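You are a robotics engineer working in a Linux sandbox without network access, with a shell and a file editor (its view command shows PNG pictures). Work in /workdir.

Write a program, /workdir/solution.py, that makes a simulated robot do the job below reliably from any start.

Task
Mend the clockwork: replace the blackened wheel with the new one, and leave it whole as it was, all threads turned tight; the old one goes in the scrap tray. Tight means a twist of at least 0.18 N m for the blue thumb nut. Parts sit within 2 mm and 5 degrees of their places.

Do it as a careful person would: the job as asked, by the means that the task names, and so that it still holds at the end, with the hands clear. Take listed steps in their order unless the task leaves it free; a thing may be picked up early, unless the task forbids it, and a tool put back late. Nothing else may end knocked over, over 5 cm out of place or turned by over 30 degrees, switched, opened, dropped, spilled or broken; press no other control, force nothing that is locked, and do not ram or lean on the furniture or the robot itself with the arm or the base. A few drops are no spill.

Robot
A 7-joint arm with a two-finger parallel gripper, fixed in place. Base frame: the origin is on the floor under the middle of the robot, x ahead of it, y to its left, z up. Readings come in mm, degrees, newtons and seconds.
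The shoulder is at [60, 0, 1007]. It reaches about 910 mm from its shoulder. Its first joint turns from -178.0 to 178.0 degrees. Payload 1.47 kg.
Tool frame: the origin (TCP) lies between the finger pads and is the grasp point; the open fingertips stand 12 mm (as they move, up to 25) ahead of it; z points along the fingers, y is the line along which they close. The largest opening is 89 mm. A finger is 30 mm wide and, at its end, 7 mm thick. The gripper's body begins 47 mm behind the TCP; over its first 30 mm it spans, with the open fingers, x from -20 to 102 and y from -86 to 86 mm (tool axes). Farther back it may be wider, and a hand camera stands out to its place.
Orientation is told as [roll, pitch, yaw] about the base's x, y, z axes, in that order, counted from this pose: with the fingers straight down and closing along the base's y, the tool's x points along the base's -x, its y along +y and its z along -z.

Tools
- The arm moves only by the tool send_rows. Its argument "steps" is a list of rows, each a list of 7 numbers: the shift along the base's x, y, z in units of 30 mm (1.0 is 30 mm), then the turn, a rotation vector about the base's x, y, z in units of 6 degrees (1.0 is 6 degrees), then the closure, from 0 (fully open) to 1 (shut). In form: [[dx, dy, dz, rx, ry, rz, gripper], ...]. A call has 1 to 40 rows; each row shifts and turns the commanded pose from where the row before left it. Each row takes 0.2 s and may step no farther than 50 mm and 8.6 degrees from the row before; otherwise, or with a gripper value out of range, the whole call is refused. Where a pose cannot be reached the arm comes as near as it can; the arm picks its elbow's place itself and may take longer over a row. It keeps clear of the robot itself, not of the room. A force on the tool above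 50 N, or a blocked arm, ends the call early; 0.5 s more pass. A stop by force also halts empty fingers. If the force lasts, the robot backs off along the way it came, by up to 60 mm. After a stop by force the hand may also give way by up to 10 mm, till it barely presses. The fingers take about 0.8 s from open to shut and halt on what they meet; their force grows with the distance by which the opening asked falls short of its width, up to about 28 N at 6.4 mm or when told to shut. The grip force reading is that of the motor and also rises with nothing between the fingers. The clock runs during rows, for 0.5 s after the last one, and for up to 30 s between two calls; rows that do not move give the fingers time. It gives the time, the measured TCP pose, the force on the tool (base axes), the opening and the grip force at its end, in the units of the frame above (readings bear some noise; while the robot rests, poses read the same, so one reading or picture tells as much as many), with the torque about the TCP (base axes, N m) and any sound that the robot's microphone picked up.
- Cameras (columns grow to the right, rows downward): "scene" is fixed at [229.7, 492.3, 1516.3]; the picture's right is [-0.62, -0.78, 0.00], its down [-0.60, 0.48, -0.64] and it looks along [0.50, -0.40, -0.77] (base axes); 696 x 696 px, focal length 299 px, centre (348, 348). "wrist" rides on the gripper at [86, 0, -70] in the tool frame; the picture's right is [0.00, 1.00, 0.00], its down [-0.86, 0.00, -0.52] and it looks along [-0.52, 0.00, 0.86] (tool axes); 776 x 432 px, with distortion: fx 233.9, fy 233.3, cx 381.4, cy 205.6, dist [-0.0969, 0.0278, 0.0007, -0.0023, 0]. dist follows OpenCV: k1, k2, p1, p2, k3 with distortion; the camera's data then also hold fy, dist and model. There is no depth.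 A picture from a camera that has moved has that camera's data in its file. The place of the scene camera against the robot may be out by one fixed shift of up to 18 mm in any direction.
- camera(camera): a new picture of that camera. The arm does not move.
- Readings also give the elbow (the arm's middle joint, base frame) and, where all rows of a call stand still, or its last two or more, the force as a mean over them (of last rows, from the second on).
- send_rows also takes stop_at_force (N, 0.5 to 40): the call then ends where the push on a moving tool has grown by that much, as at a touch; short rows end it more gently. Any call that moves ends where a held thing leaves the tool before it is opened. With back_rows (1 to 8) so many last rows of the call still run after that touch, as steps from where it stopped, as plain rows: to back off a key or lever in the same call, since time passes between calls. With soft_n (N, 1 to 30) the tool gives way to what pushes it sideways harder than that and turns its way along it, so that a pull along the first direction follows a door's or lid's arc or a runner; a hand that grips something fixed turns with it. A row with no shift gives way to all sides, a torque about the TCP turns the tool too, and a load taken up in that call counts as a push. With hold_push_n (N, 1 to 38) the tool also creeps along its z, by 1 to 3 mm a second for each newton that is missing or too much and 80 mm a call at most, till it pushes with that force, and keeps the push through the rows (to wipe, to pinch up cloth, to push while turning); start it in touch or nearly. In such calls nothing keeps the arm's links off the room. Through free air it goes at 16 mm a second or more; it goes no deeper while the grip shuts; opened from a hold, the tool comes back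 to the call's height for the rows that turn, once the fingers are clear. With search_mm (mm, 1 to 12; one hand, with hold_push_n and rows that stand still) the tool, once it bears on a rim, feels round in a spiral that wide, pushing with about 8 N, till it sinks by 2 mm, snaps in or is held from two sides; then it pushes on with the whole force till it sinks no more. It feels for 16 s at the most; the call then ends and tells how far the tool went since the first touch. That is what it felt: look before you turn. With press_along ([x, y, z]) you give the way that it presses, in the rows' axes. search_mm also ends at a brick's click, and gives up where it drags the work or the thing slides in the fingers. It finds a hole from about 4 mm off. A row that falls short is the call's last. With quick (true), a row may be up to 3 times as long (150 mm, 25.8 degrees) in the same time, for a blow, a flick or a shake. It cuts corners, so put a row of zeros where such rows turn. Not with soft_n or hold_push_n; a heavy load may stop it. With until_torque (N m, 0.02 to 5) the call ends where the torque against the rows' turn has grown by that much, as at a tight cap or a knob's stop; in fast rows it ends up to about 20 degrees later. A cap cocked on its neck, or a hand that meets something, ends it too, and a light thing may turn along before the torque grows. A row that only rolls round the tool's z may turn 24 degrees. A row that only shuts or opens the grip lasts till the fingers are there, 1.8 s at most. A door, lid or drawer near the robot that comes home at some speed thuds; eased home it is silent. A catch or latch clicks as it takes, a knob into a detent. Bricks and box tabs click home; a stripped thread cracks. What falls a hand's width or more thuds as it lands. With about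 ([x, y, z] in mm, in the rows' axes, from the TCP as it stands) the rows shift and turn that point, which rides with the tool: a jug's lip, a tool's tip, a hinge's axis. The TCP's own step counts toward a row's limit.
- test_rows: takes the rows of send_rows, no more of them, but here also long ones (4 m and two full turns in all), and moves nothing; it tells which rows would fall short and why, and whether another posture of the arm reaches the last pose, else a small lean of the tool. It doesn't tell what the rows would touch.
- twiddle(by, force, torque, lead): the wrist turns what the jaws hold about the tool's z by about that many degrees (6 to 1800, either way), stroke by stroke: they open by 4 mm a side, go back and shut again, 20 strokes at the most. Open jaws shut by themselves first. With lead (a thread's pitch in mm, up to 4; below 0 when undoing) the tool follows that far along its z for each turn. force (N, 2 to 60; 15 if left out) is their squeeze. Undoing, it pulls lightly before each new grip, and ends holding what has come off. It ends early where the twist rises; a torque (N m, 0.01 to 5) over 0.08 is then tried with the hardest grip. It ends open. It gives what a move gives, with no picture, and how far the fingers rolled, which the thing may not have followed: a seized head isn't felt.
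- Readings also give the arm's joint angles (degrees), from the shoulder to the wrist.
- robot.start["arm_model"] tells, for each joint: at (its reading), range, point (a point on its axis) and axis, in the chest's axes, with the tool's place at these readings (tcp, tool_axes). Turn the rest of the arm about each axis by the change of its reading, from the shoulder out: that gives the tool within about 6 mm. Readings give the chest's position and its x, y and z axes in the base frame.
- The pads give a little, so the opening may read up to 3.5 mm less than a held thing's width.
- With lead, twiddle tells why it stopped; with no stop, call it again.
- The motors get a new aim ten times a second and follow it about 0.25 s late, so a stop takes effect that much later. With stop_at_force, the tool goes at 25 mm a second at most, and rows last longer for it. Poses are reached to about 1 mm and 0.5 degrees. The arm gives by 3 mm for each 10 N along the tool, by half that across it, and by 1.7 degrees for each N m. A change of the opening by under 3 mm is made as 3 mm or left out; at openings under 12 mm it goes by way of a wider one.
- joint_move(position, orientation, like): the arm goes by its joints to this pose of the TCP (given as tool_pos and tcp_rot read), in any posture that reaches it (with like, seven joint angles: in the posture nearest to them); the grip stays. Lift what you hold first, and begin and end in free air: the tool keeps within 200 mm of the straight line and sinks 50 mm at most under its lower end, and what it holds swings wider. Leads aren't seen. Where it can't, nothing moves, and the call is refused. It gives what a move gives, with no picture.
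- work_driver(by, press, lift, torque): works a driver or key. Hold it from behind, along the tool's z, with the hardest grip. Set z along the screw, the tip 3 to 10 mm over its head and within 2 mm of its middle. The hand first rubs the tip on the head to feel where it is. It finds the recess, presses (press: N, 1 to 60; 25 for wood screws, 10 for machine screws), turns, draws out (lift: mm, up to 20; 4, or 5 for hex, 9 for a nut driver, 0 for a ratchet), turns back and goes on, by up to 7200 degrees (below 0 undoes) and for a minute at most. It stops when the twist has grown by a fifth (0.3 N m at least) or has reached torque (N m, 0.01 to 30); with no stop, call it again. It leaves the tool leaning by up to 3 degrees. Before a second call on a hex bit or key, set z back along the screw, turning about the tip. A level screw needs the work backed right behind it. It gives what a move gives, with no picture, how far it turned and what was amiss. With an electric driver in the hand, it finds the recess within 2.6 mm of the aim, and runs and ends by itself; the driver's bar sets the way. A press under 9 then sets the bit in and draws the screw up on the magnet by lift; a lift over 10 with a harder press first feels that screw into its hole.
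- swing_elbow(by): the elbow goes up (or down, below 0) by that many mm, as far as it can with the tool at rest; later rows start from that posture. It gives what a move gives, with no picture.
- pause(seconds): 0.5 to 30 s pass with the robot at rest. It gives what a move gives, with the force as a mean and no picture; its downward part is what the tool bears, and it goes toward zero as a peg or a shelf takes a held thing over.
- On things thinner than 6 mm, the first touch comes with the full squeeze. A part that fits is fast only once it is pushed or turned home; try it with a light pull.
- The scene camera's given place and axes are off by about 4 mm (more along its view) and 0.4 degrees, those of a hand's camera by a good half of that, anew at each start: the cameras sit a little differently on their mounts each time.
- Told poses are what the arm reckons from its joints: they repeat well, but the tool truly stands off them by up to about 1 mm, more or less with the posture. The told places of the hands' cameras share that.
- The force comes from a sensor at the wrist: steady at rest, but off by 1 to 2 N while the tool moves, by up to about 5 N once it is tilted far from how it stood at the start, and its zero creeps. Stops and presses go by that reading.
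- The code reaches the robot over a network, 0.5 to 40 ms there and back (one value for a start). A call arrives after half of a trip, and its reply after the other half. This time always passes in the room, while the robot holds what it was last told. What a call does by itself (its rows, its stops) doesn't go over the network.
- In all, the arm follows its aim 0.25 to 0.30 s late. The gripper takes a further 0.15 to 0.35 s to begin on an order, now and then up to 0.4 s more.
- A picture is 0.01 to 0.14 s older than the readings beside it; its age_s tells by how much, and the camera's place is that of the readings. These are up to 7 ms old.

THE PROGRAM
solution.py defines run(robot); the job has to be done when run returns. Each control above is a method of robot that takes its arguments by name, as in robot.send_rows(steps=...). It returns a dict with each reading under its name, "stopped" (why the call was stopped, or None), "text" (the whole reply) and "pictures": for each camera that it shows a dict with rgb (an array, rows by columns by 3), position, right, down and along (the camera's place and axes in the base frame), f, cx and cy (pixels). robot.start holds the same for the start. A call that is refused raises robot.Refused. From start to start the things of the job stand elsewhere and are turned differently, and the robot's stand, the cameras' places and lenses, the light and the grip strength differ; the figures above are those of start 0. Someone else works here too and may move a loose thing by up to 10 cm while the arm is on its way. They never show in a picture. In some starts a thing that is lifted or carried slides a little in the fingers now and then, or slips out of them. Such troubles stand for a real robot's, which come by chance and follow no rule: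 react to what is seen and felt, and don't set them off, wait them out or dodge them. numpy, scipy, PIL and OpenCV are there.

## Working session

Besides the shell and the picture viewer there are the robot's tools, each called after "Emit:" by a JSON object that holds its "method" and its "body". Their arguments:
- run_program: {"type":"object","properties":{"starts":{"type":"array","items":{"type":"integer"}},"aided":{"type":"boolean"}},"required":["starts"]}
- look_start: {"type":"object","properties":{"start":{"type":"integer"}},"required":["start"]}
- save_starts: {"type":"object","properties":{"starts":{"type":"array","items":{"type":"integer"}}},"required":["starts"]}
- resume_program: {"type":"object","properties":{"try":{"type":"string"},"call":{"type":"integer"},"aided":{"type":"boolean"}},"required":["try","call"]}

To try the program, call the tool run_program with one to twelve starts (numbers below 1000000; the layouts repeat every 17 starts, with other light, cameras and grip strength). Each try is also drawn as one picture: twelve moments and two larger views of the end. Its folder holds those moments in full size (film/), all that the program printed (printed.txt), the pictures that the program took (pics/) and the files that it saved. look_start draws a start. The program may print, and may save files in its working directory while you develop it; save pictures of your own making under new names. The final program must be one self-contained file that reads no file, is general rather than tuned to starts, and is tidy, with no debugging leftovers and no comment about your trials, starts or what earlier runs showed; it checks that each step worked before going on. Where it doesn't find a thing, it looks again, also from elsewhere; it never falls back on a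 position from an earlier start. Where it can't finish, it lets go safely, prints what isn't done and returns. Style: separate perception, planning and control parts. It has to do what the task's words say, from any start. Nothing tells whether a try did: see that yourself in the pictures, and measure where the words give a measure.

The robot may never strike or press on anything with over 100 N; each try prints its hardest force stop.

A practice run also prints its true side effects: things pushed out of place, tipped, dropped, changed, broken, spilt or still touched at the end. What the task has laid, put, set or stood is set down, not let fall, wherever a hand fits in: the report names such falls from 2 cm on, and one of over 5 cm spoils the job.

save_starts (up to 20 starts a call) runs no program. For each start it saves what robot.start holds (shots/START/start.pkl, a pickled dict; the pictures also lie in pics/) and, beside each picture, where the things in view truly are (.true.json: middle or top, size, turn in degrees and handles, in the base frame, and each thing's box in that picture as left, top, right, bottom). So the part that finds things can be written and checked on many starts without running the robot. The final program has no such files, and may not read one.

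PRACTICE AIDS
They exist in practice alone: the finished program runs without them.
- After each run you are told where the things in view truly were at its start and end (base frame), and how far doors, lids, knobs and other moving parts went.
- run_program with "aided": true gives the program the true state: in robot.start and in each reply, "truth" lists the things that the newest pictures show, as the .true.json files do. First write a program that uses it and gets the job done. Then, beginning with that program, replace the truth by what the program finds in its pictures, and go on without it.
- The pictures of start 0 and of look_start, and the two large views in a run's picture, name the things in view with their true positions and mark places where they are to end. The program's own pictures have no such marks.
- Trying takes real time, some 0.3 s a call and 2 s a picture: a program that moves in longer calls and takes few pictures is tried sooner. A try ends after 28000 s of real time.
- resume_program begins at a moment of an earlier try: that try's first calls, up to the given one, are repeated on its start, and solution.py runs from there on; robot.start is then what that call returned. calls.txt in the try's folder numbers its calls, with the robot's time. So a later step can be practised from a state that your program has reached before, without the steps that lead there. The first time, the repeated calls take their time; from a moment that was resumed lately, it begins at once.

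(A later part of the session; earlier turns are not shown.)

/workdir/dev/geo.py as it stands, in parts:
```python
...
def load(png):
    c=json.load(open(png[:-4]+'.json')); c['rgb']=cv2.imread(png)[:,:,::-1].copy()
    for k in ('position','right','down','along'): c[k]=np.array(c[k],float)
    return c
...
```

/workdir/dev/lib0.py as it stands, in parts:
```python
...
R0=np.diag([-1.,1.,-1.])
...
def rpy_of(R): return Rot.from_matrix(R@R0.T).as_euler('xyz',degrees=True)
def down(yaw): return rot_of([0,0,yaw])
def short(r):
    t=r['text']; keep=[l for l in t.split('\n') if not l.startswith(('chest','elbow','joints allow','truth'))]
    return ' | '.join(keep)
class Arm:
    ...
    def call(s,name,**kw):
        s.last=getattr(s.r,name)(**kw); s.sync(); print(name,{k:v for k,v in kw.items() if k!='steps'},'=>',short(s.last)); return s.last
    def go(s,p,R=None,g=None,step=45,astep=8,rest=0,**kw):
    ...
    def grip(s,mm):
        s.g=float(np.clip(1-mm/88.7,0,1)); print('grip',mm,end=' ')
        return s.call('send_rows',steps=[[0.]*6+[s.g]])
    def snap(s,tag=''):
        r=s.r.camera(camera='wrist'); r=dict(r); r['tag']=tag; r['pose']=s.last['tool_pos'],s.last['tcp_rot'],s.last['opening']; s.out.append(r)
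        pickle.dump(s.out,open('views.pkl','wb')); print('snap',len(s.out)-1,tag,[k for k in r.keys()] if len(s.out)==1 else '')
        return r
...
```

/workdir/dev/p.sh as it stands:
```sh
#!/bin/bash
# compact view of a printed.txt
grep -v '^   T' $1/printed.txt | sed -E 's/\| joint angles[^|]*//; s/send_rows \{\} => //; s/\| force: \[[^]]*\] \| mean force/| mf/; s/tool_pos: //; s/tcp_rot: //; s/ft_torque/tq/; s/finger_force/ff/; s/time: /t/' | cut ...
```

```bash
cd /workdir && dev/p.sh runs/008_start0 230 | sed -n '1,36p' | cut -c1-230; ls -la --time-style=full-iso runs/008_start0 runs/007_start0 | cut -c30-
```

```text
go [566.5 231.4 905. ] [-0.1 -0.3  8.8] t198.1 | [566.6, 231.1, 904.6] | [-0.1, -0.3, 8.8] | force: [-0.2, 0.0, -0.1] | tq: [-0.01, -0.01, 0.0] | opening: 25.6 | ff: 27.4 
snap 0 nut lifted ['stopped', 'text', 'taken', 'truth', 'pictures', 'tag', 'pose']
go [502.  254.  904.6] [  0.   0. -51.] t200.5 | [502.1, 254.7, 905.0] | [0.0, 0.1, -50.8] | force: [0.1, 0.1, -0.3] | tq: [0.0, 0.02, 0.0] | opening: 25.6 | ff: 28.2 
snap 1 nut1 carried 
go [502. 254. 814.] [  0.   0. -51.] t202.1 | [502.0, 253.4, 813.6] | [0.0, 0.3, -51.2] | force: [-0.5, -0.2, -0.3] | tq: [0.04, -0.07, 0.01] | opening: 25.6 | ff: 28.5 
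go [502. 254. 798.] [ -0.    0.3 -51.2] send_rows {'stop_at_force': 2.5} => t203.6 | [502.3, 253.8, 811.9] | [0.0, 0.3, -51.2] | force: [-0.2, 0.0, 0.3] | tq: [0.0, -0.01, 0.01] | opening: 25.6 | ff: 28.2 | stopped in row 5: the f
grip 40 t204.9 | [502.3, 253.8, 811.9] | [0.0, 0.3, -51.2] | mf: [-0.07, -0.11, 0.29] | tq: [0.02, -0.01, 0.01] | opening: 39.5 | ff: 0.1 
snap 2 nut1 released 
go [502. 254. 841.] [ -0.    0.3 -51.2] t206.0 | [501.9, 254.0, 841.6] | [0.1, 0.2, -51.2] | force: [0.0, 0.0, 0.1] | tq: [0.01, 0.0, 0.01] | opening: 39.5 | ff: 0.0 
snap 3 nut1 left 
go [502. 254. 900.] [  0.1   0.2 -51.2] t207.2 | [501.6, 254.1, 899.7] | [0.1, 0.3, -51.2] | force: [-0.1, -0.2, 0.1] | tq: [0.03, -0.02, 0.0] | opening: 39.5 | ff: 0.1 
grip 36 t208.5 | [501.6, 254.0, 899.6] | [0.1, 0.3, -51.2] | mf: [-0.22, -0.24, 0.1] | tq: [0.01, -0.05, 0.0] | opening: 35.5 | ff: 0.0 
go [657.6 118.9 900. ] [  0.   0. -51.] t211.1 | [657.8, 120.3, 900.1] | [0.1, -0.2, -51.1] | force: [-0.2, -0.2, 0.2] | tq: [0.04, -0.03, 0.0] | opening: 35.5 | ff: 0.2 
snap 4 over nut 
go [657.6 118.9 872. ] [  0.   0. -51.] t212.1 | [657.6, 118.3, 871.7] | [-0.4, 0.1, -51.1] | force: [-0.4, -0.1, 0.4] | tq: [0.02, -0.05, 0.03] | opening: 35.5 | ff: 0.0 
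fine 1 [-0.   0.1  0.5]
go [657.6 119.  872.5] [   0.    0. -111.] t215.1 | [657.8, 118.9, 872.6] | [-0.1, 0.1, -111.1] | force: [0.0, -0.2, 0.2] | tq: [0.03, -0.01, 0.02] | opening: 35.5 | ff: 0.2 
16 [1.08, 2.65, -0.86] [658.2, 119.7, 882.9]
go [658.2 119.7 902.9] [0.1 0.  9.4] t325.1 | [653.4, 120.2, 890.0] | [0.2, 1.1, 9.6] | force: [-1.7, 4.7, -15.9] | tq: [0.08, 0.02, 0.03] | opening: 24.9 | ff: 27.7 
snap 5 nut lifted 
go [463. 216. 900.] [  0.   0. -51.] t327.4 | [467.9, 214.3, 915.5] | [0.0, -1.1, -51.4] | force: [0.2, -0.3, 0.5] | tq: [0.06, 0.04, 0.01] | opening: 0.0 | ff: 22.1 | stopped in row 9: the held thing left the tool; the commanded 
snap 6 nut2 carried 
go [463. 216. 814.] [  0.   0. -51.] t328.7 | [463.8, 216.1, 830.4] | [0.0, -0.2, -51.3] | force: [-0.6, -1.0, 3.3] | tq: [0.05, 0.05, 0.0] | opening: 0.0 | ff: 22.9 | stops so far: 1, the hardest at 97 N | stopped in row 4: the f
go [463. 216. 798.] [  0.   -0.2 -51.3] send_rows {'stop_at_force': 2.5} => t329.9 | [463.6, 216.1, 830.4] | [-0.1, -0.2, -51.3] | force: [-0.1, -0.5, 1.2] | tq: [0.03, 0.02, 0.0] | opening: 0.0 | ff: 23.0 | stops so far: 1, the h
grip 40 t331.3 | [459.0, 216.6, 829.3] | [-0.3, -0.1, -50.9] | mf: [-5.36, -1.14, 2.9] | tq: [0.11, -0.05, 0.09] | opening: 39.5 | ff: 0.1 | stops so far: 1, the hardest at 97 N
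snap 7 nut2 released 
go [463. 216. 841.] [ -0.3  -0.1 -50.9] t332.3 | [466.1, 216.0, 841.6] | [-0.2, -0.2, -51.1] | force: [-4.0, 0.4, 2.0] | tq: [-0.03, -0.05, 0.02] | opening: 40.1 | ff: 0.0 | stops so far: 1, the hardest at 97 N
snap 8 nut2 left 
go [463. 216. 900.] [ -0.2  -0.2 -51.1] t333.5 | [465.0, 215.8, 900.3] | [0.0, -0.2, -51.2] | force: [0.0, 0.0, 0.4] | tq: [0.03, 0.01, 0.0] | opening: 40.1 | ff: 0.2 | stops so far: 1, the hardest at 97 N
grip 30 t334.7 | [465.0, 215.8, 900.3] | [0.0, -0.2, -51.2] | mf: [0.04, -0.04, 0.28] | tq: [0.03, 0.0, 0.01] | opening: 30.0 | ff: 0.0 | stops so far: 1, the hardest at 97 N
go [612.3 174.9 900. ] [  0.   0. -51.] t336.3 | [612.0, 174.0, 899.6] | [-0.2, -0.1, -51.2] | force: [-0.1, -0.1, 0.4] | tq: [0.02, 0.0, 0.01] | opening: 30.0 | ff: 0.0 | stops so far: 1, the hardest at 97 N
snap 9 bridge over 
go [612.3 174.9 882. ] [  0.   0. -51.] t337.3 | [612.2, 175.3, 882.4] | [0.1, 0.1, -51.2] | force: [0.0, -0.3, 0.4] | tq: [0.05, 0.03, 0.01] | opening: 30.0 | ff: 0.0 | stops so far: 1, the hardest at 97 N
fine 3 [-0.4 -0.2 -0.4]
snap 10 bridge near 
go [612.3 174.9 862. ] [  0.1   0.1 -50.7] send_rows {'stop_at_force': 4} => t342.0 | [612.5, 174.6, 862.3] | [0.1, 0.1, -50.6] | force: [0.1, -0.1, 0.3] | tq: [0.02, 0.02, 0.01] | opening: 30.0 | ff: 0.0 | stops so far: 1, the ha


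096 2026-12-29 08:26:30.352857908 +0000 .
096 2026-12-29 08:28:29.172852572 +0000 ..
191 1970-01-01 00:00:00.000000000 +0000 calls.txt
096 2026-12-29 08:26:30.304857910 +0000 film
259 1970-01-01 00:00:00.000000000 +0000 film.png
096 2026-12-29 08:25:23.174070574 +0000 pics
654 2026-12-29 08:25:23.203341010 +0000 printed.txt
525 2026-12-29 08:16:17.924370793 +0000 solution.py
527 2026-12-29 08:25:23.203341010 +0000 views.pkl



4096 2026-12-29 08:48:09.856799549 +0000 .
4096 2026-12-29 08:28:29.172852572 +0000 ..
7727 1970-01-01 00:00:00.000000000 +0000 calls.txt
4096 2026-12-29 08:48:09.832799550 +0000 film
9916 1970-01-01 00:00:00.000000000 +0000 film.png
4096 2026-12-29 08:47:29.592844496 +0000 pics
9486 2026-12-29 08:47:34.865592202 +0000 printed.txt
5399 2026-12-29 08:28:29.183596480 +0000 solution.py
0071 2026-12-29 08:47:29.684801353 +0000 views.pkl
```

```bash
cd /workdir
rm -f runs/008_start0/views.pkl
python3 - <<'EOF'
s=open('/workdir/dev/lib0.py').read()
s=s.replace("pickle.dump(s.out,open('views.pkl','wb')); print('snap',len(s.out)-1,tag,[k for k in r.keys()] if len(s.out)==1 else '')","pickle.dump(r,open('v%03d.pkl'%(len(s.out)-1),'wb')); s.out[-1]=None; print('snap',len(s.out)-1,tag)")
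open('/workdir/dev/lib0.py','w').write(s)
EOF
cat dev/lib0.py > solution.py; cat >> solution.py <<'EOF'
def look_pose(az,rad,z,tilt):
    R=Rot.from_euler('z',az-180,degrees=True).as_matrix()@Rot.from_euler('y',tilt,degrees=True).as_matrix()@R0
    return np.array([60+rad*np.cos(np.radians(az)),rad*np.sin(np.radians(az)),z]),R
def run(robot):
    a=Arm(robot)
    T=robot.start['truth']
    b=[t for t in T if t['name']=='brass bridge'][0]; c=np.array(b['centre']); Y=b['yaw']
    p,R=look_pose(15,560,1070,15)
    a.call('joint_move',position=p.tolist(),orientation=rpy_of(R).tolist(),like=[15,20,0,80,0,80,0]); a.snap('survey0')
    p,R=look_pose(40,520,1070,15); a.go(p,R); a.snap('survey1')
    az=np.degrees(np.arctan2(c[1],c[0]-60))
    rad=min(np.hypot(c[0]-60,c[1]),660)-10
    q=np.array([60+rad*np.cos(np.radians(az)),rad*np.sin(np.radians(az)),0])
    a.go(q+[0,0,960],down(az-150)); a.snap('high')
    a.go(q+[0,0,905],down(az-150),rest=1); a.snap('cal0')
    a.go(q+[0,0,905],down(az-85),astep=23,rest=1); a.snap('cal1')
    a.go(q+[0,0,905],down(az-20),astep=23,rest=1); a.snap('cal2')
    n=np.array([t for t in T if t['name']=='new wheel'][0]['centre'])
    az=np.degrees(np.arctan2(n[1],n[0]-60))
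    a.grip(30)
    a.go([n[0],n[1],905],down(az-40)); a.snap('wheel high')
    a.go([n[0],n[1],865],down(az-40),rest=1); a.snap('wheel0')
    a.go([n[0],n[1],885],down(az-130),rest=1); a.snap('wheel1')
EOF
```

```text
(no output)
```

Emit:
{"method": "run_program", "body": {"starts": [0,2,3,6,9,13], "aided": true}}

```text
start 0: the program ran to its end; ended at 20 s after 19 calls; force stops 0; side effects: none; picture: runs/009_start0/film.png
truly, at the start (base frame, mm): clockwork plate middle [636.0, 194.0, 817.0], turned -51.0 degrees; new wheel middle [541.0, 354.0, 795.0], turned 154.0 degrees; copper third wheel middle [612.0, 175.0, 821.0], turned -51.0 degrees; silver escape wheel middle [633.0, 150.0, 821.0], turned -51.0 degrees; brass bridge middle [612.0, 175.0, 841.0], turned -51.0 degrees; blue thumb nut middle [567.0, 231.0, 851.0], turned -51.0 degrees; blue thumb nut middle [658.0, 119.0, 851.0], turned -51.0 degrees; blackened wheel middle [592.0, 200.0, 821.0], turned -51.0 degrees; clock scrap top [375.0, 410.0, 784.0], turned -45.0 degrees
truly, at the end (base frame, mm): clockwork plate middle [636.0, 194.0, 817.0], turned -51.0 degrees; new wheel middle [541.0, 354.0, 795.0], turned 154.0 degrees; brass bridge middle [612.0, 175.0, 841.0], turned -51.0 degrees; blue thumb nut middle [567.0, 231.0, 851.0], turned -51.0 degrees; blackened wheel middle [592.0, 200.0, 821.0], turned -51.0 degrees; clock scrap top [375.0, 410.0, 784.0], turned -45.0 degrees; wheel stand middle [435.0, 308.0, 791.0], turned -135.0 degrees; small motor middle [668.0, 371.0, 798.0], turned -45.0 degrees; relay middle [597.0, 470.0, 790.0], turned -30.0 degrees; capacitor middle [647.0, 435.0, 795.0], turned -45.0 degrees; scrap tray middle [375.0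, 410.0, 791.0], turned -45.0 degrees; suspect relay middle [583.0, 541.0, 790.0], turned -55.0 degrees; parts meter test key middle [688.0, 526.0, 810.0], slid to -0.0 (shut 0.0, open 3.0); double-a battery middle [763.0, 311.0, 787.0], turned -45.0 degrees; battery tester test key middle [772.0, 440.0, 808.0], slid to -0.0 (shut 0.0, open 3.0); double-a battery middle [799.0, 276.0, 787.0], turned -45.0 degrees
truly, parts that move: parts meter test key slides from 0 (shut) to 3 (open) mm: -0 at the start, -0 to -0 on the way, -0 at the end; battery tester test key slides from 0 (shut) to 3 (open) mm: -0 at the start, -0 to -0 on the way, -0 at the end
| opening: 88.7 | finger_force: 0.0 | joint angles: [25.2, -4.1, 14.5, 108.9, 1.1, 60.1, -0.9]
snap 1 survey1
go [602.5 172.  960. ] [   0.     0.  -132.4] send_rows {} => time: 7.7 | tool_pos: [602.3, 171.7, 960.2] | tcp_rot: [-0.2, 0.3, -132.4] | force: [0.5, 0.2, 0.0] | ft_torque: [-0.02, 0.08, 0.0] | opening: 88.7 | finger_force: 0.1 | joint angles: [13.6, 19.3, 4.6, 93.2, -1.3, 67.4, -29.2]
snap 2 high
go [602.5 172.  905. ] [   0.     0.  -132.4] send_rows {} => time: 8.9 | tool_pos: [602.6, 171.5, 904.5] | tcp_rot: [0.0, -0.1, -132.4] | force: [0.1, 0.5, 0.1] | ft_torque: [-0.06, 0.01, 0.0] | opening: 88.7 | finger_force: 0.1 | joint angles: [13.7, 22.2, 4.5, 98.4, -2.0, 59.6, -28.7]
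snap 3 cal0
go [602.5 172.  905. ] [  0.    0.  -67.4] send_rows {} => time: 10.3 | tool_pos: [603.1, 172.9, 905.5] | tcp_rot: [0.1, -0.1, -67.6] | force: [-0.2, 0.2, 0.3] | ft_torque: [-0.02, -0.02, 0.0] | opening: 88.7 | finger_force: 0.1 | joint angles: [5.5, 22.7, 14.3, 98.3, -6.5, 59.7, -90.5]
snap 4 cal1
go [602.5 172.  905. ] [ 0.   0.  -2.4] send_rows {} => time: 11.7 | tool_pos: [602.2, 171.4, 904.9] | tcp_rot: [-0.1, -0.2, -2.2] | force: [-0.1, 0.3, 0.2] | ft_torque: [-0.04, -0.01, 0.01] | opening: 88.7 | finger_force: 0.1 | joint angles: [-1.2, 23.3, 21.9, 98.6, -10.0, 59.9, -153.6]
snap 5 cal2
grip 30 send_rows {} => time: 13.3 | tool_pos: [603.0, 171.9, 904.6] | tcp_rot: [-0.1, -0.1, -2.3] | force: [-0.1, 0.2, 0.3] | mean force: [-0.07, 0.17, 0.28] | ft_torque: [-0.02, -0.02, 0.0] | opening: 30.0 | finger_force: 0.0 | joint angles: [-1.1, 23.5, 21.9, 98.3, -10.1, 60.0, -153.5]
go [541. 354. 905.] [ 0.   0.  -3.6] send_rows {} => time: 15.7 | tool_pos: [541.1, 353.0, 906.2] | tcp_rot: [0.0, 0.1, -3.6] | force: [-0.2, 0.0, -0.1] | ft_torque: [0.0, -0.02, 0.01] | opening: 30.0 | finger_force: 0.1 | joint angles: [15.7, 29.8, 25.9, 89.9, -14.0, 63.7, -131.5]
snap 6 wheel high
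go [541. 354. 865.] [ 0.   0.  -3.6] send_rows {} => time: 16.7 | tool_pos: [540.4, 354.5, 863.6] | tcp_rot: [-0.1, 0.1, -3.6] | force: [0.0, 0.2, 0.2] | ft_torque: [-0.03, 0.0, 0.01] | opening: 30.0 | finger_force: 0.1 | joint angles: [16.1, 32.7, 25.2, 92.7, -15.7, 58.3, -130.3]
snap 7 wheel0
go [541. 354. 885.] [  0.    0.  -93.6] send_rows {} => time: 19.9 | tool_pos: [542.0, 354.4, 886.0] | tcp_rot: [-0.1, 0.1, -93.9] | force: [-0.1, 0.0, 0.1] | ft_torque: [0.01, -0.01, 0.01] | opening: 30.0 | finger_force: 0.1 | joint angles: [27.6, 29.3, 10.7, 91.3, -5.9, 60.0, -46.1]
snap 8 wheel1

start 2: the program ran to its end; ended at 20 s after 19 calls; force stops 0; side effects: none; picture: runs/009_start2/film.png
truly, at the start (base frame, mm): clockwork plate middle [757.0, 102.0, 817.0], turned -26.0 degrees; new wheel middle [573.0, 186.0, 805.0], turned 180.0 degrees; copper third wheel middle [743.0, 75.0, 821.0], turned -26.0 degrees; silver escape wheel middle [772.0, 61.0, 821.0], turned -26.0 degrees; brass bridge middle [743.0, 75.0, 841.0], turned -26.0 degrees; blue thumb nut middle [679.0, 107.0, 851.0], turned -26.0 degrees; blue thumb nut middle [808.0, 43.0, 851.0], turned -26.0 degrees; blackened wheel middle [715.0, 89.0, 821.0], turned -26.0 degrees; clock scrap top [516.0, 340.0, 784.0], turned -45.0 degrees; wheel stand middle [570.0, 213.0, 791.0], turned -143.0 degrees; scrap tray middle [516.0, 340.0, 791.0], turned -45.0 degrees; sponge middle [350.0, 492.0, 796.0], turned -25.0 degrees; flux remover pad middle [505.0, 506.0, 795.0], turned -45.0 degrees; relay middle [739.0, 400.0, 790.0], turned -30.0 degrees
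truly, at the end (base frame, mm): clockwork plate middle [757.0, 102.0, 817.0], turned -26.0 degrees; new wheel middle [573.0, 186.0, 805.0], turned 180.0 degrees; copper third wheel middle [743.0, 75.0, 821.0], turned -26.0 degrees; silver escape wheel middle [772.0, 61.0, 821.0], turned -26.0 degrees; brass bridge middle [743.0, 75.0, 841.0], turned -26.0 degrees; blue thumb nut middle [679.0, 107.0, 851.0], turned -26.0 degrees; blue thumb nut middle [808.0, 43.0, 851.0], turned -26.0 degrees; blackened wheel middle [715.0, 89.0, 821.0], turned -26.0 degrees; clock scrap top [516.0, 340.0, 784.0], turned -45.0 degrees; wheel stand middle [570.0, 213.0, 791.0], turned -143.0 degrees; scrap tray middle [516.0, 340.0, 791.0], turned -45.0 degrees; small motor middle [810.0, 301.0, 798.0], turned -45.0 degrees; relay middle [739.0, 400.0, 790.0], turned -30.0 degrees; capacitor middle [788.0, 364.0, 795.0], turned -45.0 degrees; suspect relay middle [725.0, 470.0, 790.0], turned -55.0 degrees; flux remover pad middle [505.0, 506.0, 795.0], turned -45.0 degrees
| opening: 88.8 | finger_force: 0.0 | joint angles: [28.2, -4.0, 11.2, 108.9, 1.3, 60.1, -0.7]
snap 1 survey1
go [706.1  70.9 960. ] [   0.     0.  -143.7] send_rows {} => time: 7.9 | tool_pos: [706.9, 71.1, 959.0] | tcp_rot: [-0.1, -0.2, -143.5] | force: [0.0, 0.2, -0.1] | ft_torque: [-0.03, 0.01, 0.0] | opening: 88.8 | finger_force: 0.0 | joint angles: [7.8, 38.8, -2.5, 63.4, 1.6, 78.1, -31.0]
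snap 2 high
go [706.1  70.9 905. ] [   0.     0.  -143.7] send_rows {} => time: 9.0 | tool_pos: [705.1, 71.2, 906.2] | tcp_rot: [0.1, 0.0, -143.5] | force: [0.2, -0.1, -0.3] | ft_torque: [0.01, 0.05, 0.0] | opening: 88.8 | finger_force: 0.1 | joint angles: [7.9, 39.0, -2.3, 71.8, 1.5, 69.2, -31.0]
snap 3 cal0
go [706.1  70.9 905. ] [  0.    0.  -78.7] send_rows {} => time: 10.3 | tool_pos: [706.4, 71.0, 905.2] | tcp_rot: [0.2, 0.3, -78.8] | force: [-0.1, 0.2, 0.2] | ft_torque: [-0.03, 0.0, 0.0] | opening: 88.8 | finger_force: 0.2 | joint angles: [-0.2, 39.5, 9.6, 71.5, -6.2, 69.3, -91.7]
snap 4 cal1
go [706.1  70.9 905. ] [  0.    0.  -13.7] send_rows {} => time: 11.7 | tool_pos: [705.9, 71.0, 904.5] | tcp_rot: [-0.1, 0.2, -13.9] | force: [0.1, -0.1, 0.1] | ft_torque: [0.02, 0.01, 0.0] | opening: 88.8 | finger_force: 0.2 | joint angles: [-7.4, 41.2, 21.1, 70.9, -14.6, 70.7, -152.3]
snap 5 cal2
grip 30 send_rows {} => time: 13.2 | tool_pos: [705.9, 71.1, 904.4] | tcp_rot: [-0.1, 0.2, -13.9] | force: [0.1, -0.1, 0.0] | mean force: [0.12, -0.13, 0.01] | ft_torque: [0.01, 0.0, 0.0] | opening: 29.6 | finger_force: 0.1 | joint angles: [-7.3, 41.2, 21.1, 70.8, -14.6, 70.7, -152.3]
go [573. 186. 905.] [  0.    0.  -20.1] send_rows {} => time: 15.3 | tool_pos: [573.5, 185.2, 905.6] | tcp_rot: [0.1, -0.4, -20.1] | force: [0.0, 0.0, 0.0] | ft_torque: [-0.02, 0.01, 0.0] | opening: 29.6 | finger_force: 0.2 | joint angles: [-3.5, 19.3, 26.2, 104.8, -10.2, 57.8, -133.1]
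snap 6 wheel high
go [573. 186. 865.] [  0.    0.  -20.1] send_rows {} => time: 17.0 | tool_pos: [573.6, 186.6, 864.7] | tcp_rot: [-0.3, 0.3, -20.1] | force: [0.4, -0.1, 0.1] | ft_torque: [0.01, 0.05, 0.0] | opening: 29.6 | finger_force: 0.1 | joint angles: [-2.8, 23.0, 25.4, 106.7, -12.1, 53.3, -131.7]
snap 7 wheel0
go [573. 186. 885.] [   0.     0.  -110.1] send_rows {} => time: 20.1 | tool_pos: [571.3, 186.9, 885.3] | tcp_rot: [0.2, -0.2, -110.0] | force: [0.0, -0.2, 0.1] | ft_torque: [0.02, 0.01, 0.0] | opening: 29.6 | finger_force: 0.0 | joint angles: [8.7, 19.3, 12.7, 106.5, -5.5, 54.8, -46.1]
snap 8 wheel1

start 3: the program ran to its end; ended at 19 s after 19 calls; force stops 0; side effects: none; picture: runs/009_start3/film.png
truly, at the start (base frame, mm): clockwork plate middle [602.0, 26.0, 817.0], turned -13.0 degrees; new wheel middle [523.0, 254.0, 795.0], turned -180.0 degrees; copper third wheel middle [595.0, -4.0, 821.0], turned -13.0 degrees; silver escape wheel middle [626.0, -11.0, 821.0], turned -13.0 degrees; brass bridge middle [595.0, -4.0, 841.0], turned -13.0 degrees; blue thumb nut middle [525.0, 13.0, 851.0], turned -13.0 degrees; blue thumb nut middle [665.0, -20.0, 851.0], turned -13.0 degrees; blackened wheel middle [564.0, 4.0, 821.0], turned -13.0 degrees; clock scrap top [339.0, 304.0, 784.0], turned -45.0 degrees; wheel stand middle [399.0, 202.0, 791.0], turned -135.0 degrees; scrap tray middle [339.0, 304.0, 791.0], turned -45.0 degrees; small motor middle [633.0, 265.0, 798.0], turned -45.0 degrees; capacitor middle [612.0, 329.0, 795.0], turned -45.0 degrees; relay middle [562.0, 364.0, 790.0], turned -30.0 degrees; double-a battery middle [728.0, 205.0, 787.0], turned -45.0 degrees
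truly, at the end (base frame, mm): clockwork plate middle [602.0, 26.0, 817.0], turned -13.0 degrees; new wheel middle [523.0, 254.0, 795.0], turned -180.0 degrees; copper third wheel middle [595.0, -4.0, 821.0], turned -13.0 degrees; silver escape wheel middle [626.0, -11.0, 821.0], turned -13.0 degrees; brass bridge middle [595.0, -4.0, 841.0], turned -13.0 degrees; blue thumb nut middle [525.0, 13.0, 851.0], turned -13.0 degrees; blackened wheel middle [564.0, 4.0, 821.0], turned -13.0 degrees; clock scrap top [339.0, 304.0, 784.0], turned -45.0 degrees; small motor middle [633.0, 265.0, 798.0], turned -45.0 degrees; capacitor middle [612.0, 329.0, 795.0], turned -45.0 degrees; relay middle [562.0, 364.0, 790.0], turned -30.0 degrees; wheel stand middle [399.0, 202.0, 791.0], turned -135.0 degrees; suspect relay middle [548.0, 435.0, 790.0], turned -55.0 degrees; scrap tray middle [339.0, 304.0, 791.0], turned -45.0 degrees; parts meter test key middle [653.0, 419.0, 810.0], slid to -0.0 (shut 0.0, open 3.0); double-a battery middle [728.0, 205.0, 787.0], turned -45.0 degrees
truly, parts that move: battery tester test key slides from 0 (shut) to 3 (open) mm: -0 at the start, -0 to -0 on the way, -0 at the end; parts meter test key slides from 0 (shut) to 3 (open) mm: -0 at the start, -0 to -0 on the way, -0 at the end
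.9 | finger_force: 0.1 | joint angles: [38.8, -4.1, 1.1, 109.0, 0.1, 60.2, -0.1]
snap 1 survey1
go [585.   -3.9 960. ] [   0.     0.  -150.4] send_rows {} => time: 7.7 | tool_pos: [585.5, -3.2, 960.2] | tcp_rot: [-0.2, 0.0, -150.5] | force: [0.2, 0.1, 0.3] | ft_torque: [-0.02, 0.01, -0.01] | opening: 88.9 | finger_force: 0.1 | joint angles: [16.3, 11.6, -18.2, 104.4, 4.2, 64.8, -32.9]
snap 2 high
go [585.   -3.9 905. ] [   0.     0.  -150.4] send_rows {} => time: 8.9 | tool_pos: [584.6, -4.4, 904.2] | tcp_rot: [0.3, 0.1, -150.6] | force: [-0.2, 0.4, 0.2] | ft_torque: [-0.06, -0.04, 0.01] | opening: 88.9 | finger_force: 0.1 | joint angles: [15.9, 14.4, -17.6, 110.3, 5.0, 55.8, -33.4]
snap 3 cal0
go [585.   -3.9 905. ] [  0.    0.  -85.4] send_rows {} => time: 10.2 | tool_pos: [585.0, -3.9, 905.9] | tcp_rot: [-0.1, -0.1, -85.1] | force: [0.1, 0.3, -0.2] | ft_torque: [-0.05, 0.0, 0.0] | opening: 88.9 | finger_force: 0.0 | joint angles: [11.4, 14.3, -12.7, 109.8, 3.5, 56.4, -97.8]
snap 4 cal1
go [585.   -3.9 905. ] [  0.    0.  -20.4] send_rows {} => time: 11.6 | tool_pos: [584.8, -3.6, 904.6] | tcp_rot: [0.0, 0.2, -20.6] | force: [-0.1, 0.1, -0.2] | ft_torque: [-0.02, -0.01, 0.0] | opening: 88.9 | finger_force: 0.0 | joint angles: [3.9, 14.1, -4.7, 109.9, 1.5, 56.2, -160.8]
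snap 5 cal2
grip 30 send_rows {} => time: 13.0 | tool_pos: [584.8, -3.7, 904.6] | tcp_rot: [0.0, 0.2, -20.7] | force: [-0.2, 0.2, 0.0] | mean force: [-0.11, 0.18, -0.08] | ft_torque: [-0.03, -0.02, 0.0] | opening: 30.4 | finger_force: 0.1 | joint angles: [3.9, 14.1, -4.7, 109.8, 1.5, 56.3, -160.8]
go [523. 254. 905.] [  0.    0.  -11.3] send_rows {} => time: 14.8 | tool_pos: [523.1, 253.0, 905.3] | tcp_rot: [-0.3, -0.1, -11.2] | force: [0.3, 0.1, 0.7] | ft_torque: [-0.01, 0.03, -0.01] | opening: 30.4 | finger_force: 0.0 | joint angles: [20.9, 14.6, 8.5, 109.2, -2.9, 56.5, -138.0]
snap 6 wheel high
go [523. 254. 865.] [  0.    0.  -11.3] send_rows {} => time: 15.8 | tool_pos: [522.6, 254.9, 864.4] | tcp_rot: [0.4, 0.0, -11.2] | force: [-0.1, 0.4, 0.1] | ft_torque: [-0.06, -0.02, -0.01] | opening: 30.4 | finger_force: 0.1 | joint angles: [23.7, 17.6, 5.4, 112.3, -1.7, 49.9, -138.9]
snap 7 wheel0
go [523. 254. 885.] [   0.     0.  -101.3] send_rows {} => time: 18.9 | tool_pos: [523.2, 253.4, 885.2] | tcp_rot: [0.0, 0.0, -101.2] | force: [0.1, -0.4, 0.0] | ft_torque: [0.06, 0.01, 0.0] | opening: 30.4 | finger_force: 0.0 | joint angles: [32.6, 16.0, -4.3, 110.7, 1.4, 53.4, -51.1]
snap 8 wheel1

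start 6: the program ran to its end; ended at 20 s after 19 calls; force stops 0; side effects: none; picture: runs/009_start6/film.png
truly, at the start (base frame, mm): clockwork plate middle [629.0, 172.0, 817.0], turned -94.0 degrees; new wheel middle [518.0, 304.0, 795.0], turned 33.0 degrees; copper third wheel middle [599.0, 175.0, 821.0], turned -94.0 degrees; silver escape wheel middle [596.0, 143.0, 821.0], turned -94.0 degrees; brass bridge middle [599.0, 175.0, 841.0], turned -94.0 degrees; blue thumb nut middle [604.0, 246.0, 851.0], turned -94.0 degrees; blue thumb nut middle [593.0, 103.0, 851.0], turned -94.0 degrees; blackened wheel middle [601.0, 206.0, 821.0], turned -94.0 degrees; clock scrap top [375.0, 410.0, 784.0], turned -45.0 degrees; scrap tray middle [375.0, 410.0, 791.0], turned -45.0 degrees; wheel stand middle [435.0, 308.0, 791.0], turned -135.0 degrees; flux remover pad middle [364.0, 576.0, 795.0], turned -45.0 degrees; relay middle [597.0, 470.0, 790.0], turned -30.0 degrees; sponge middle [208.0, 562.0, 796.0], turned -25.0 degrees; suspect relay middle [583.0, 541.0, 790.0], turned -55.0 degrees; capacitor middle [647.0, 435.0, 795.0], turned -45.0 degrees
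truly, at the end (base frame, mm): clockwork plate middle [629.0, 172.0, 817.0], turned -94.0 degrees; new wheel middle [518.0, 304.0, 795.0], turned 33.0 degrees; copper third wheel middle [599.0, 175.0, 821.0], turned -94.0 degrees; silver escape wheel middle [596.0, 143.0, 821.0], turned -94.0 degrees; brass bridge middle [599.0, 175.0, 841.0], turned -94.0 degrees; blue thumb nut middle [604.0, 246.0, 851.0], turned -94.0 degrees; blue thumb nut middle [593.0, 103.0, 851.0], turned -94.0 degrees; blackened wheel middle [601.0, 206.0, 821.0], turned -94.0 degrees; clock scrap top [375.0, 410.0, 784.0], turned -45.0 degrees; wheel stand middle [435.0, 308.0, 791.0], turned -135.0 degrees; small motor middle [668.0, 371.0, 798.0], turned -45.0 degrees; scrap tray middle [375.0, 410.0, 791.0], turned -45.0 degrees; capacitor middle [647.0, 435.0, 795.0], turned -45.0 degrees; relay middle [597.0, 470.0, 790.0], turned -30.0 degrees; suspect relay middle [583.0, 541.0, 790.0], turned -55.0 degrees; double-a battery middle [763.0, 311.0, 787.0], turned -45.0 degrees
truly, parts that move: battery tester test key slides from 0 (shut) to 3 (open) mm: -0 at the start, -0 to -0 on the way, -0 at the end; parts meter test key slides from 0 (shut) to 3 (open) mm: -0 at the start, -0 to -0 on the way, -0 at the end
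 [0.0, 0.02, 0.01] | opening: 88.7 | finger_force: 0.1 | joint angles: [29.5, -3.9, 10.1, 108.8, 0.7, 60.1, -0.4]
snap 1 survey1
go [589.5 171.9 960. ] [   0.    0. -132.] send_rows {} => time: 8.6 | tool_pos: [589.2, 173.4, 960.2] | tcp_rot: [-0.2, 0.1, -132.0] | force: [-0.1, 0.0, 0.1] | ft_torque: [0.0, -0.01, 0.01] | opening: 88.7 | finger_force: 0.0 | joint angles: [17.7, 17.0, 0.5, 96.4, 0.0, 66.6, -29.9]
snap 2 high
go [589.5 171.9 905. ] [   0.    0. -132.] send_rows {} => time: 10.6 | tool_pos: [589.7, 171.2, 905.6] | tcp_rot: [0.1, -0.1, -132.0] | force: [-0.1, 0.2, 0.1] | ft_torque: [-0.04, 0.0, 0.0] | opening: 88.7 | finger_force: 0.1 | joint angles: [17.5, 19.7, 0.5, 101.8, -0.4, 58.5, -29.7]
snap 3 cal0
go [589.5 171.9 905. ] [  0.   0. -67.] send_rows {} => time: 12.0 | tool_pos: [588.8, 171.8, 904.2] | tcp_rot: [0.0, -0.1, -67.0] | force: [0.0, 0.1, -0.1] | ft_torque: [-0.03, 0.01, 0.01] | opening: 88.7 | finger_force: 0.0 | joint angles: [9.4, 19.9, 9.8, 102.1, -4.0, 58.3, -92.3]
snap 4 cal1
go [589.5 171.9 905. ] [ 0.  0. -2.] send_rows {} => time: 13.4 | tool_pos: [589.6, 171.6, 905.1] | tcp_rot: [0.0, 0.0, -1.7] | force: [-0.1, 0.1, -0.1] | ft_torque: [-0.02, 0.01, 0.01] | opening: 88.7 | finger_force: 0.0 | joint angles: [1.0, 20.7, 19.4, 101.7, -7.9, 58.8, -155.1]
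snap 5 cal2
grip 30 send_rows {} => time: 14.8 | tool_pos: [589.5, 171.6, 905.1] | tcp_rot: [0.0, 0.0, -1.7] | force: [0.0, 0.0, 0.0] | mean force: [-0.03, 0.06, -0.04] | ft_torque: [0.0, 0.01, 0.02] | opening: 29.5 | finger_force: 0.1 | joint angles: [1.0, 20.7, 19.3, 101.8, -7.9, 58.8, -155.0]
go [518. 304. 905.] [ 0.   0.  -6.4] send_rows {} => time: 16.2 | tool_pos: [518.0, 304.0, 905.7] | tcp_rot: [-0.1, 0.1, -6.7] | force: [0.3, 0.1, 0.0] | ft_torque: [-0.02, 0.06, 0.0] | opening: 29.5 | finger_force: 0.1 | joint angles: [12.6, 20.0, 23.7, 103.4, -9.3, 58.7, -133.4]
snap 6 wheel high
go [518. 304. 865.] [ 0.   0.  -6.4] send_rows {} => time: 17.2 | tool_pos: [517.6, 304.4, 864.6] | tcp_rot: [0.0, 0.1, -6.6] | force: [0.0, 0.1, 0.0] | ft_torque: [-0.02, 0.01, 0.0] | opening: 29.5 | finger_force: 0.0 | joint angles: [12.9, 23.1, 23.1, 106.1, -11.0, 53.0, -132.4]
snap 7 wheel0
go [518. 304. 885.] [  0.    0.  -96.4] send_rows {} => time: 20.4 | tool_pos: [517.8, 304.3, 885.3] | tcp_rot: [0.0, 0.0, -96.2] | force: [0.0, 0.0, -0.1] | ft_torque: [-0.01, 0.02, 0.02] | opening: 29.5 | finger_force: 0.1 | joint angles: [23.9, 20.1, 10.8, 105.1, -4.5, 55.2, -47.1]
snap 8 wheel1

start 9: the program ran to its end; ended at 21 s after 19 calls; force stops 0; side effects: none; picture: runs/009_start9/film.png
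truly, at the start (base frame, mm): clockwork plate middle [705.0, -21.0, 817.0], turned -2.0 degrees; new wheel middle [516.0, 47.0, 796.0], turned -124.0 degrees; copper third wheel middle [704.0, -51.0, 821.0], turned -2.0 degrees; silver escape wheel middle [736.0, -52.0, 821.0], turned -2.0 degrees; brass bridge middle [704.0, -51.0, 841.0], turned -2.0 degrees; blue thumb nut middle [632.0, -48.0, 851.0], turned -2.0 degrees; blue thumb nut middle [776.0, -53.0, 851.0], turned -2.0 degrees; blackened wheel middle [672.0, -49.0, 821.0], turned -2.0 degrees; clock scrap top [442.0, 173.0, 784.0], turned -37.0 degrees; flux remover pad middle [435.0, 364.0, 795.0], turned -45.0 degrees; sponge middle [279.0, 350.0, 796.0], turned -25.0 degrees; scrap tray middle [442.0, 173.0, 791.0], turned -37.0 degrees; solder reel middle [392.0, 477.0, 794.0], turned -45.0 degrees; faulty circuit board middle [552.0, 438.0, 790.0], turned -45.0 degrees; silicone mat middle [552.0, 438.0, 782.0], turned -45.0 degrees; suspect relay middle [654.0, 329.0, 790.0], turned -55.0 degrees
truly, at the end (base frame, mm): clockwork plate middle [705.0, -21.0, 817.0], turned -2.0 degrees; new wheel middle [516.0, 47.0, 796.0], turned -124.0 degrees; copper third wheel middle [704.0, -51.0, 821.0], turned -2.0 degrees; silver escape wheel middle [736.0, -52.0, 821.0], turned -2.0 degrees; brass bridge middle [704.0, -51.0, 841.0], turned -2.0 degrees; blue thumb nut middle [632.0, -48.0, 851.0], turned -2.0 degrees; blue thumb nut middle [776.0, -53.0, 851.0], turned -2.0 degrees; blackened wheel middle [672.0, -49.0, 821.0], turned -2.0 degrees; clock scrap top [442.0, 173.0, 784.0], turned -37.0 degrees; wheel stand middle [506.0, 96.0, 791.0], turned -135.0 degrees; scrap tray middle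 [442.0, 173.0, 791.0], turned -37.0 degrees; small motor middle [739.0, 159.0, 798.0], turned -45.0 degrees; suspect relay middle [654.0, 329.0, 790.0], turned -55.0 degrees; double-a battery middle [834.0, 99.0, 787.0], turned -45.0 degrees; flux remover pad middle [435.0, 364.0, 795.0], turned -45.0 degrees; double-a battery middle [870.0, 63.0, 787.0], turned -45.0 degrees
truly, parts that move: parts meter test key slides from 0 (shut) to 3 (open) mm: -0 at the start, -0 to -0 on the way, -0 at the end; battery tester test key slides from 0 (shut) to 3 (open) mm: -0 at the start, -0 to -0 on the way, -0 at the end
-0.02, 0.01] | opening: 88.8 | finger_force: 0.0 | joint angles: [37.1, -4.2, 3.0, 109.4, -0.1, 59.7, 0.4]
snap 1 survey1
go [694.  -50.2 960. ] [   0.     0.  -154.5] send_rows {} => time: 8.1 | tool_pos: [694.3, -49.9, 960.2] | tcp_rot: [-0.4, -0.1, -154.3] | force: [0.6, 0.4, 0.0] | ft_torque: [-0.04, 0.08, 0.0] | opening: 88.8 | finger_force: 0.1 | joint angles: [7.1, 35.9, -17.9, 69.5, 11.0, 76.5, -35.9]
snap 2 high
go [694.  -50.2 905. ] [   0.     0.  -154.5] send_rows {} => time: 9.3 | tool_pos: [693.4, -50.8, 904.9] | tcp_rot: [0.2, -0.1, -154.4] | force: [0.1, 0.0, -0.1] | ft_torque: [0.02, 0.01, 0.0] | opening: 88.8 | finger_force: 0.2 | joint angles: [7.6, 36.9, -17.4, 77.1, 11.0, 67.7, -36.2]
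snap 3 cal0
go [694.  -50.2 905. ] [  0.    0.  -89.5] send_rows {} => time: 10.8 | tool_pos: [694.8, -50.3, 905.6] | tcp_rot: [0.0, 0.0, -89.7] | force: [0.1, 0.2, 0.0] | ft_torque: [-0.03, 0.0, 0.0] | opening: 88.8 | finger_force: 0.1 | joint angles: [-1.1, 36.2, -4.9, 76.6, 3.2, 67.4, -96.5]
snap 4 cal1
go [694.  -50.2 905. ] [  0.    0.  -24.5] send_rows {} => time: 12.2 | tool_pos: [693.5, -50.6, 904.2] | tcp_rot: [-0.1, 0.1, -24.5] | force: [0.3, 0.2, 0.0] | ft_torque: [-0.03, 0.05, 0.0] | opening: 88.8 | finger_force: 0.0 | joint angles: [-8.1, 36.0, 5.0, 77.1, -3.3, 67.1, -158.3]
snap 5 cal2
grip 30 send_rows {} => time: 13.8 | tool_pos: [693.5, -50.4, 904.4] | tcp_rot: [-0.1, 0.1, -24.5] | force: [0.1, 0.0, 0.1] | mean force: [0.21, 0.14, 0.09] | ft_torque: [0.0, 0.02, 0.0] | opening: 30.4 | finger_force: 0.0 | joint angles: [-8.1, 36.0, 5.0, 77.1, -3.2, 67.2, -158.2]
go [516.  47. 905.] [  0.    0.  -34.1] send_rows {} => time: 16.1 | tool_pos: [517.1, 47.1, 905.7] | tcp_rot: [-0.2, 0.0, -34.1] | force: [0.0, 0.2, 0.2] | ft_torque: [-0.03, 0.0, 0.0] | opening: 30.4 | finger_force: 0.0 | joint angles: [-2.8, 2.3, 8.8, 124.8, -0.6, 53.0, -139.5]
snap 6 wheel high
go [516.  47. 865.] [  0.    0.  -34.1] send_rows {} => time: 17.1 | tool_pos: [514.9, 46.6, 864.6] | tcp_rot: [0.3, -0.1, -34.1] | force: [0.1, -0.2, 0.1] | ft_torque: [0.04, 0.01, 0.0] | opening: 30.4 | finger_force: 0.1 | joint angles: [-2.8, 5.6, 8.7, 128.6, -0.9, 45.7, -139.4]
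snap 7 wheel0
go [516.  47. 885.] [   0.     0.  -124.1] send_rows {} => time: 21.1 | tool_pos: [516.5, 47.2, 884.7] | tcp_rot: [0.1, 0.2, -124.1] | force: [0.4, 0.0, -0.1] | ft_torque: [0.01, 0.06, 0.0] | opening: 30.4 | finger_force: 0.0 | joint angles: [1.0, 3.8, 5.0, 126.9, -0.3, 49.1, -49.8]
snap 8 wheel1

start 13: the program ran to its end; ended at 21 s after 19 calls; force stops 0; side effects: none; picture: runs/009_start13/film.png
truly, at the start (base frame, mm): clockwork plate middle [735.0, 62.0, 817.0], turned -25.0 degrees; new wheel middle [562.0, 130.0, 795.0], turned 139.0 degrees; copper third wheel middle [722.0, 35.0, 821.0], turned -25.0 degrees; silver escape wheel middle [751.0, 21.0, 821.0], turned -25.0 degrees; brass bridge middle [722.0, 35.0, 841.0], turned -25.0 degrees; blue thumb nut middle [657.0, 65.0, 851.0], turned -25.0 degrees; blue thumb nut middle [788.0, 5.0, 851.0], turned -25.0 degrees; blackened wheel middle [693.0, 48.0, 821.0], turned -25.0 degrees; clock scrap top [410.0, 304.0, 784.0], turned -45.0 degrees; wheel stand middle [470.0, 202.0, 791.0], turned -135.0 degrees
truly, at the end (base frame, mm): clockwork plate middle [735.0, 62.0, 817.0], turned -25.0 degrees; new wheel middle [562.0, 130.0, 795.0], turned 139.0 degrees; copper third wheel middle [722.0, 35.0, 821.0], turned -25.0 degrees; silver escape wheel middle [751.0, 21.0, 821.0], turned -25.0 degrees; brass bridge middle [722.0, 35.0, 841.0], turned -25.0 degrees; blue thumb nut middle [657.0, 65.0, 851.0], turned -25.0 degrees; blue thumb nut middle [788.0, 5.0, 851.0], turned -25.0 degrees; blackened wheel middle [693.0, 48.0, 821.0], turned -25.0 degrees; clock scrap top [410.0, 304.0, 784.0], turned -45.0 degrees; wheel stand middle [470.0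, 202.0, 791.0], turned -135.0 degrees; small motor middle [704.0, 265.0, 798.0], turned -45.0 degrees; scrap tray middle [410.0, 304.0, 791.0], turned -45.0 degrees; double-a battery middle [799.0, 205.0, 787.0], turned -45.0 degrees; double-a battery middle [834.0, 170.0, 787.0], turned -45.0 degrees; double-a battery middle [870.0, 134.0, 787.0], turned -45.0 degrees; battery tester middle [841.0, 368.0, 800.0], turned -45.0 degrees
truly, parts that move: battery charger power switch slides from 0 (shut) to 12 (open) mm: 0 at the start, 0 to 0 on the way, 0 at the end
0.02] | opening: 88.8 | finger_force: 0.0 | joint angles: [24.3, -4.1, 15.0, 109.0, 1.6, 60.1, -1.1]
snap 1 survey1
go [709.1  34.3 960. ] [   0.    0. -147.] send_rows {} => time: 8.5 | tool_pos: [709.3, 33.7, 962.5] | tcp_rot: [-0.1, 0.3, -147.0] | force: [0.1, 0.1, 0.5] | ft_torque: [-0.01, 0.01, 0.0] | opening: 88.8 | finger_force: 0.0 | joint angles: [3.3, 38.2, -0.7, 63.9, 0.7, 77.7, -30.4]
snap 2 high
go [709.1  34.3 905. ] [   0.    0. -147.] send_rows {} => time: 9.7 | tool_pos: [708.9, 34.7, 902.5] | tcp_rot: [0.2, -0.2, -147.0] | force: [0.2, -0.1, 0.0] | ft_torque: [0.01, 0.03, 0.01] | opening: 88.8 | finger_force: 0.1 | joint angles: [5.1, 39.5, -3.0, 71.6, 1.7, 69.1, -30.8]
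snap 3 cal0
go [709.1  34.3 905. ] [  0.   0. -82.] send_rows {} => time: 11.0 | tool_pos: [709.3, 34.8, 905.8] | tcp_rot: [0.0, -0.1, -81.8] | force: [0.0, 0.0, 0.3] | ft_torque: [0.01, 0.02, 0.0] | opening: 88.8 | finger_force: 0.0 | joint angles: [-2.8, 39.6, 9.0, 71.2, -6.2, 69.6, -91.9]
snap 4 cal1
go [709.1  34.3 905. ] [  0.   0. -17.] send_rows {} => time: 12.4 | tool_pos: [708.6, 33.4, 905.2] | tcp_rot: [0.1, 0.2, -17.0] | force: [0.2, 0.2, 0.0] | ft_torque: [-0.03, 0.02, 0.0] | opening: 88.8 | finger_force: 0.1 | joint angles: [-10.5, 41.0, 20.7, 71.0, -14.0, 70.6, -152.9]
snap 5 cal2
grip 30 send_rows {} => time: 14.0 | tool_pos: [708.8, 33.4, 904.3] | tcp_rot: [0.0, 0.0, -17.0] | force: [0.2, -0.2, -0.1] | mean force: [0.12, -0.03, -0.03] | ft_torque: [0.02, 0.04, 0.0] | opening: 30.0 | finger_force: 0.0 | joint angles: [-10.5, 40.9, 20.6, 71.3, -14.1, 70.2, -152.7]
go [562. 130. 905.] [  0.    0.  -25.5] send_rows {} => time: 16.1 | tool_pos: [562.7, 129.3, 905.5] | tcp_rot: [-0.3, 0.2, -25.4] | force: [-0.4, 0.3, -0.1] | ft_torque: [-0.04, -0.05, 0.0] | opening: 30.0 | finger_force: 0.0 | joint angles: [-9.4, 14.4, 25.7, 111.0, -7.5, 56.5, -134.8]
snap 6 wheel high
go [562. 130. 865.] [  0.    0.  -25.5] send_rows {} => time: 17.8 | tool_pos: [562.0, 130.7, 865.5] | tcp_rot: [0.2, 0.1, -25.4] | force: [0.1, -0.2, 0.2] | ft_torque: [0.03, 0.03, 0.01] | opening: 30.0 | finger_force: 0.0 | joint angles: [-8.9, 17.5, 25.0, 114.2, -9.3, 50.1, -133.6]
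snap 7 wheel0
go [562. 130. 885.] [   0.     0.  -115.5] send_rows {} => time: 21.0 | tool_pos: [561.1, 129.3, 883.8] | tcp_rot: [0.2, -0.2, -115.9] | force: [-0.2, 0.1, 0.2] | ft_torque: [-0.01, -0.03, 0.01] | opening: 30.0 | finger_force: 0.1 | joint angles: [1.6, 14.6, 13.8, 113.4, -4.7, 52.5, -46.2]
snap 8 wheel1
```

```bash
cd /workdir; ls -d runs/*; ls -la --time-style=full-iso runs/*/printed.txt | cut -c30-
```

```text
runs/002_start0
runs/003_start9
runs/004_start0
runs/005_start0
runs/006_start2
runs/007_start0
runs/008_start0
runs/009_start0
runs/009_start13
runs/009_start2
runs/009_start3
runs/009_start6
runs/009_start9
8 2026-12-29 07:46:08.600966666 +0000 runs/002_start0/printed.txt
3 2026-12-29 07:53:23.464947137 +0000 runs/004_start0/printed.txt
2 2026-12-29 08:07:14.556909814 +0000 runs/005_start0/printed.txt
6 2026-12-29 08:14:50.296889347 +0000 runs/006_start2/printed.txt
4 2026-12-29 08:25:23.203341010 +0000 runs/007_start0/printed.txt
6 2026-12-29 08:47:34.865592202 +0000 runs/008_start0/printed.txt
4 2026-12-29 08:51:02.629722208 +0000 runs/009_start0/printed.txt
6 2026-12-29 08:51:01.330275202 +0000 runs/009_start13/printed.txt
2 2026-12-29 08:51:00.313141530 +0000 runs/009_start2/printed.txt
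5 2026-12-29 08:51:21.410457843 +0000 runs/009_start3/printed.txt
2 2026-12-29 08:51:24.515596827 +0000 runs/009_start6/printed.txt
1 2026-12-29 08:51:02.672657012 +0000 runs/009_start9/printed.txt
```

```bash
cd /workdir
cat > dev/vm.py <<'EOF'
import sys,cv2,numpy as np,pickle
out,cols,sc,crop=sys.argv[1],int(sys.argv[2]),float(sys.argv[3]),sys.argv[4]
ims=[]
for f in sys.argv[5:]:
    v=pickle.load(open(f,'rb')); im=v['pictures']['wrist']['rgb'][:,:,::-1].copy()
    if crop!='-':
        x0,y0,x1,y1=map(int,crop.split(',')); im=im[y0:y1,x0:x1]
    im=cv2.resize(im,None,fx=sc,fy=sc,interpolation=cv2.INTER_CUBIC if sc>=1 else cv2.INTER_AREA)
    cv2.putText(im,f[5:].replace('_start','/s').replace('.pkl','')+' '+v.get('tag',''),(4,16),0,0.5,(0,255,0),1)
    ims.append(im)
while len(ims)%cols: ims.append(np.zeros_like(ims[0]))
cv2.imwrite(out,np.vstack([np.hstack(ims[i:i+cols]) for i in range(0,len(ims),cols)]))
EOF
python3 dev/vm.py dev/a.png 2 1 0,0,776,380 runs/009_start{0,13}/v00{0,1}.pkl runs/009_start{3,9}/v00{2,4}.pkl; python3 dev/vm.py dev/b.png 4 2.2 290,120,470,300 runs/009_start{2,9,0,6}/v00{7,8}.pkl
```

```text
(no output)
```

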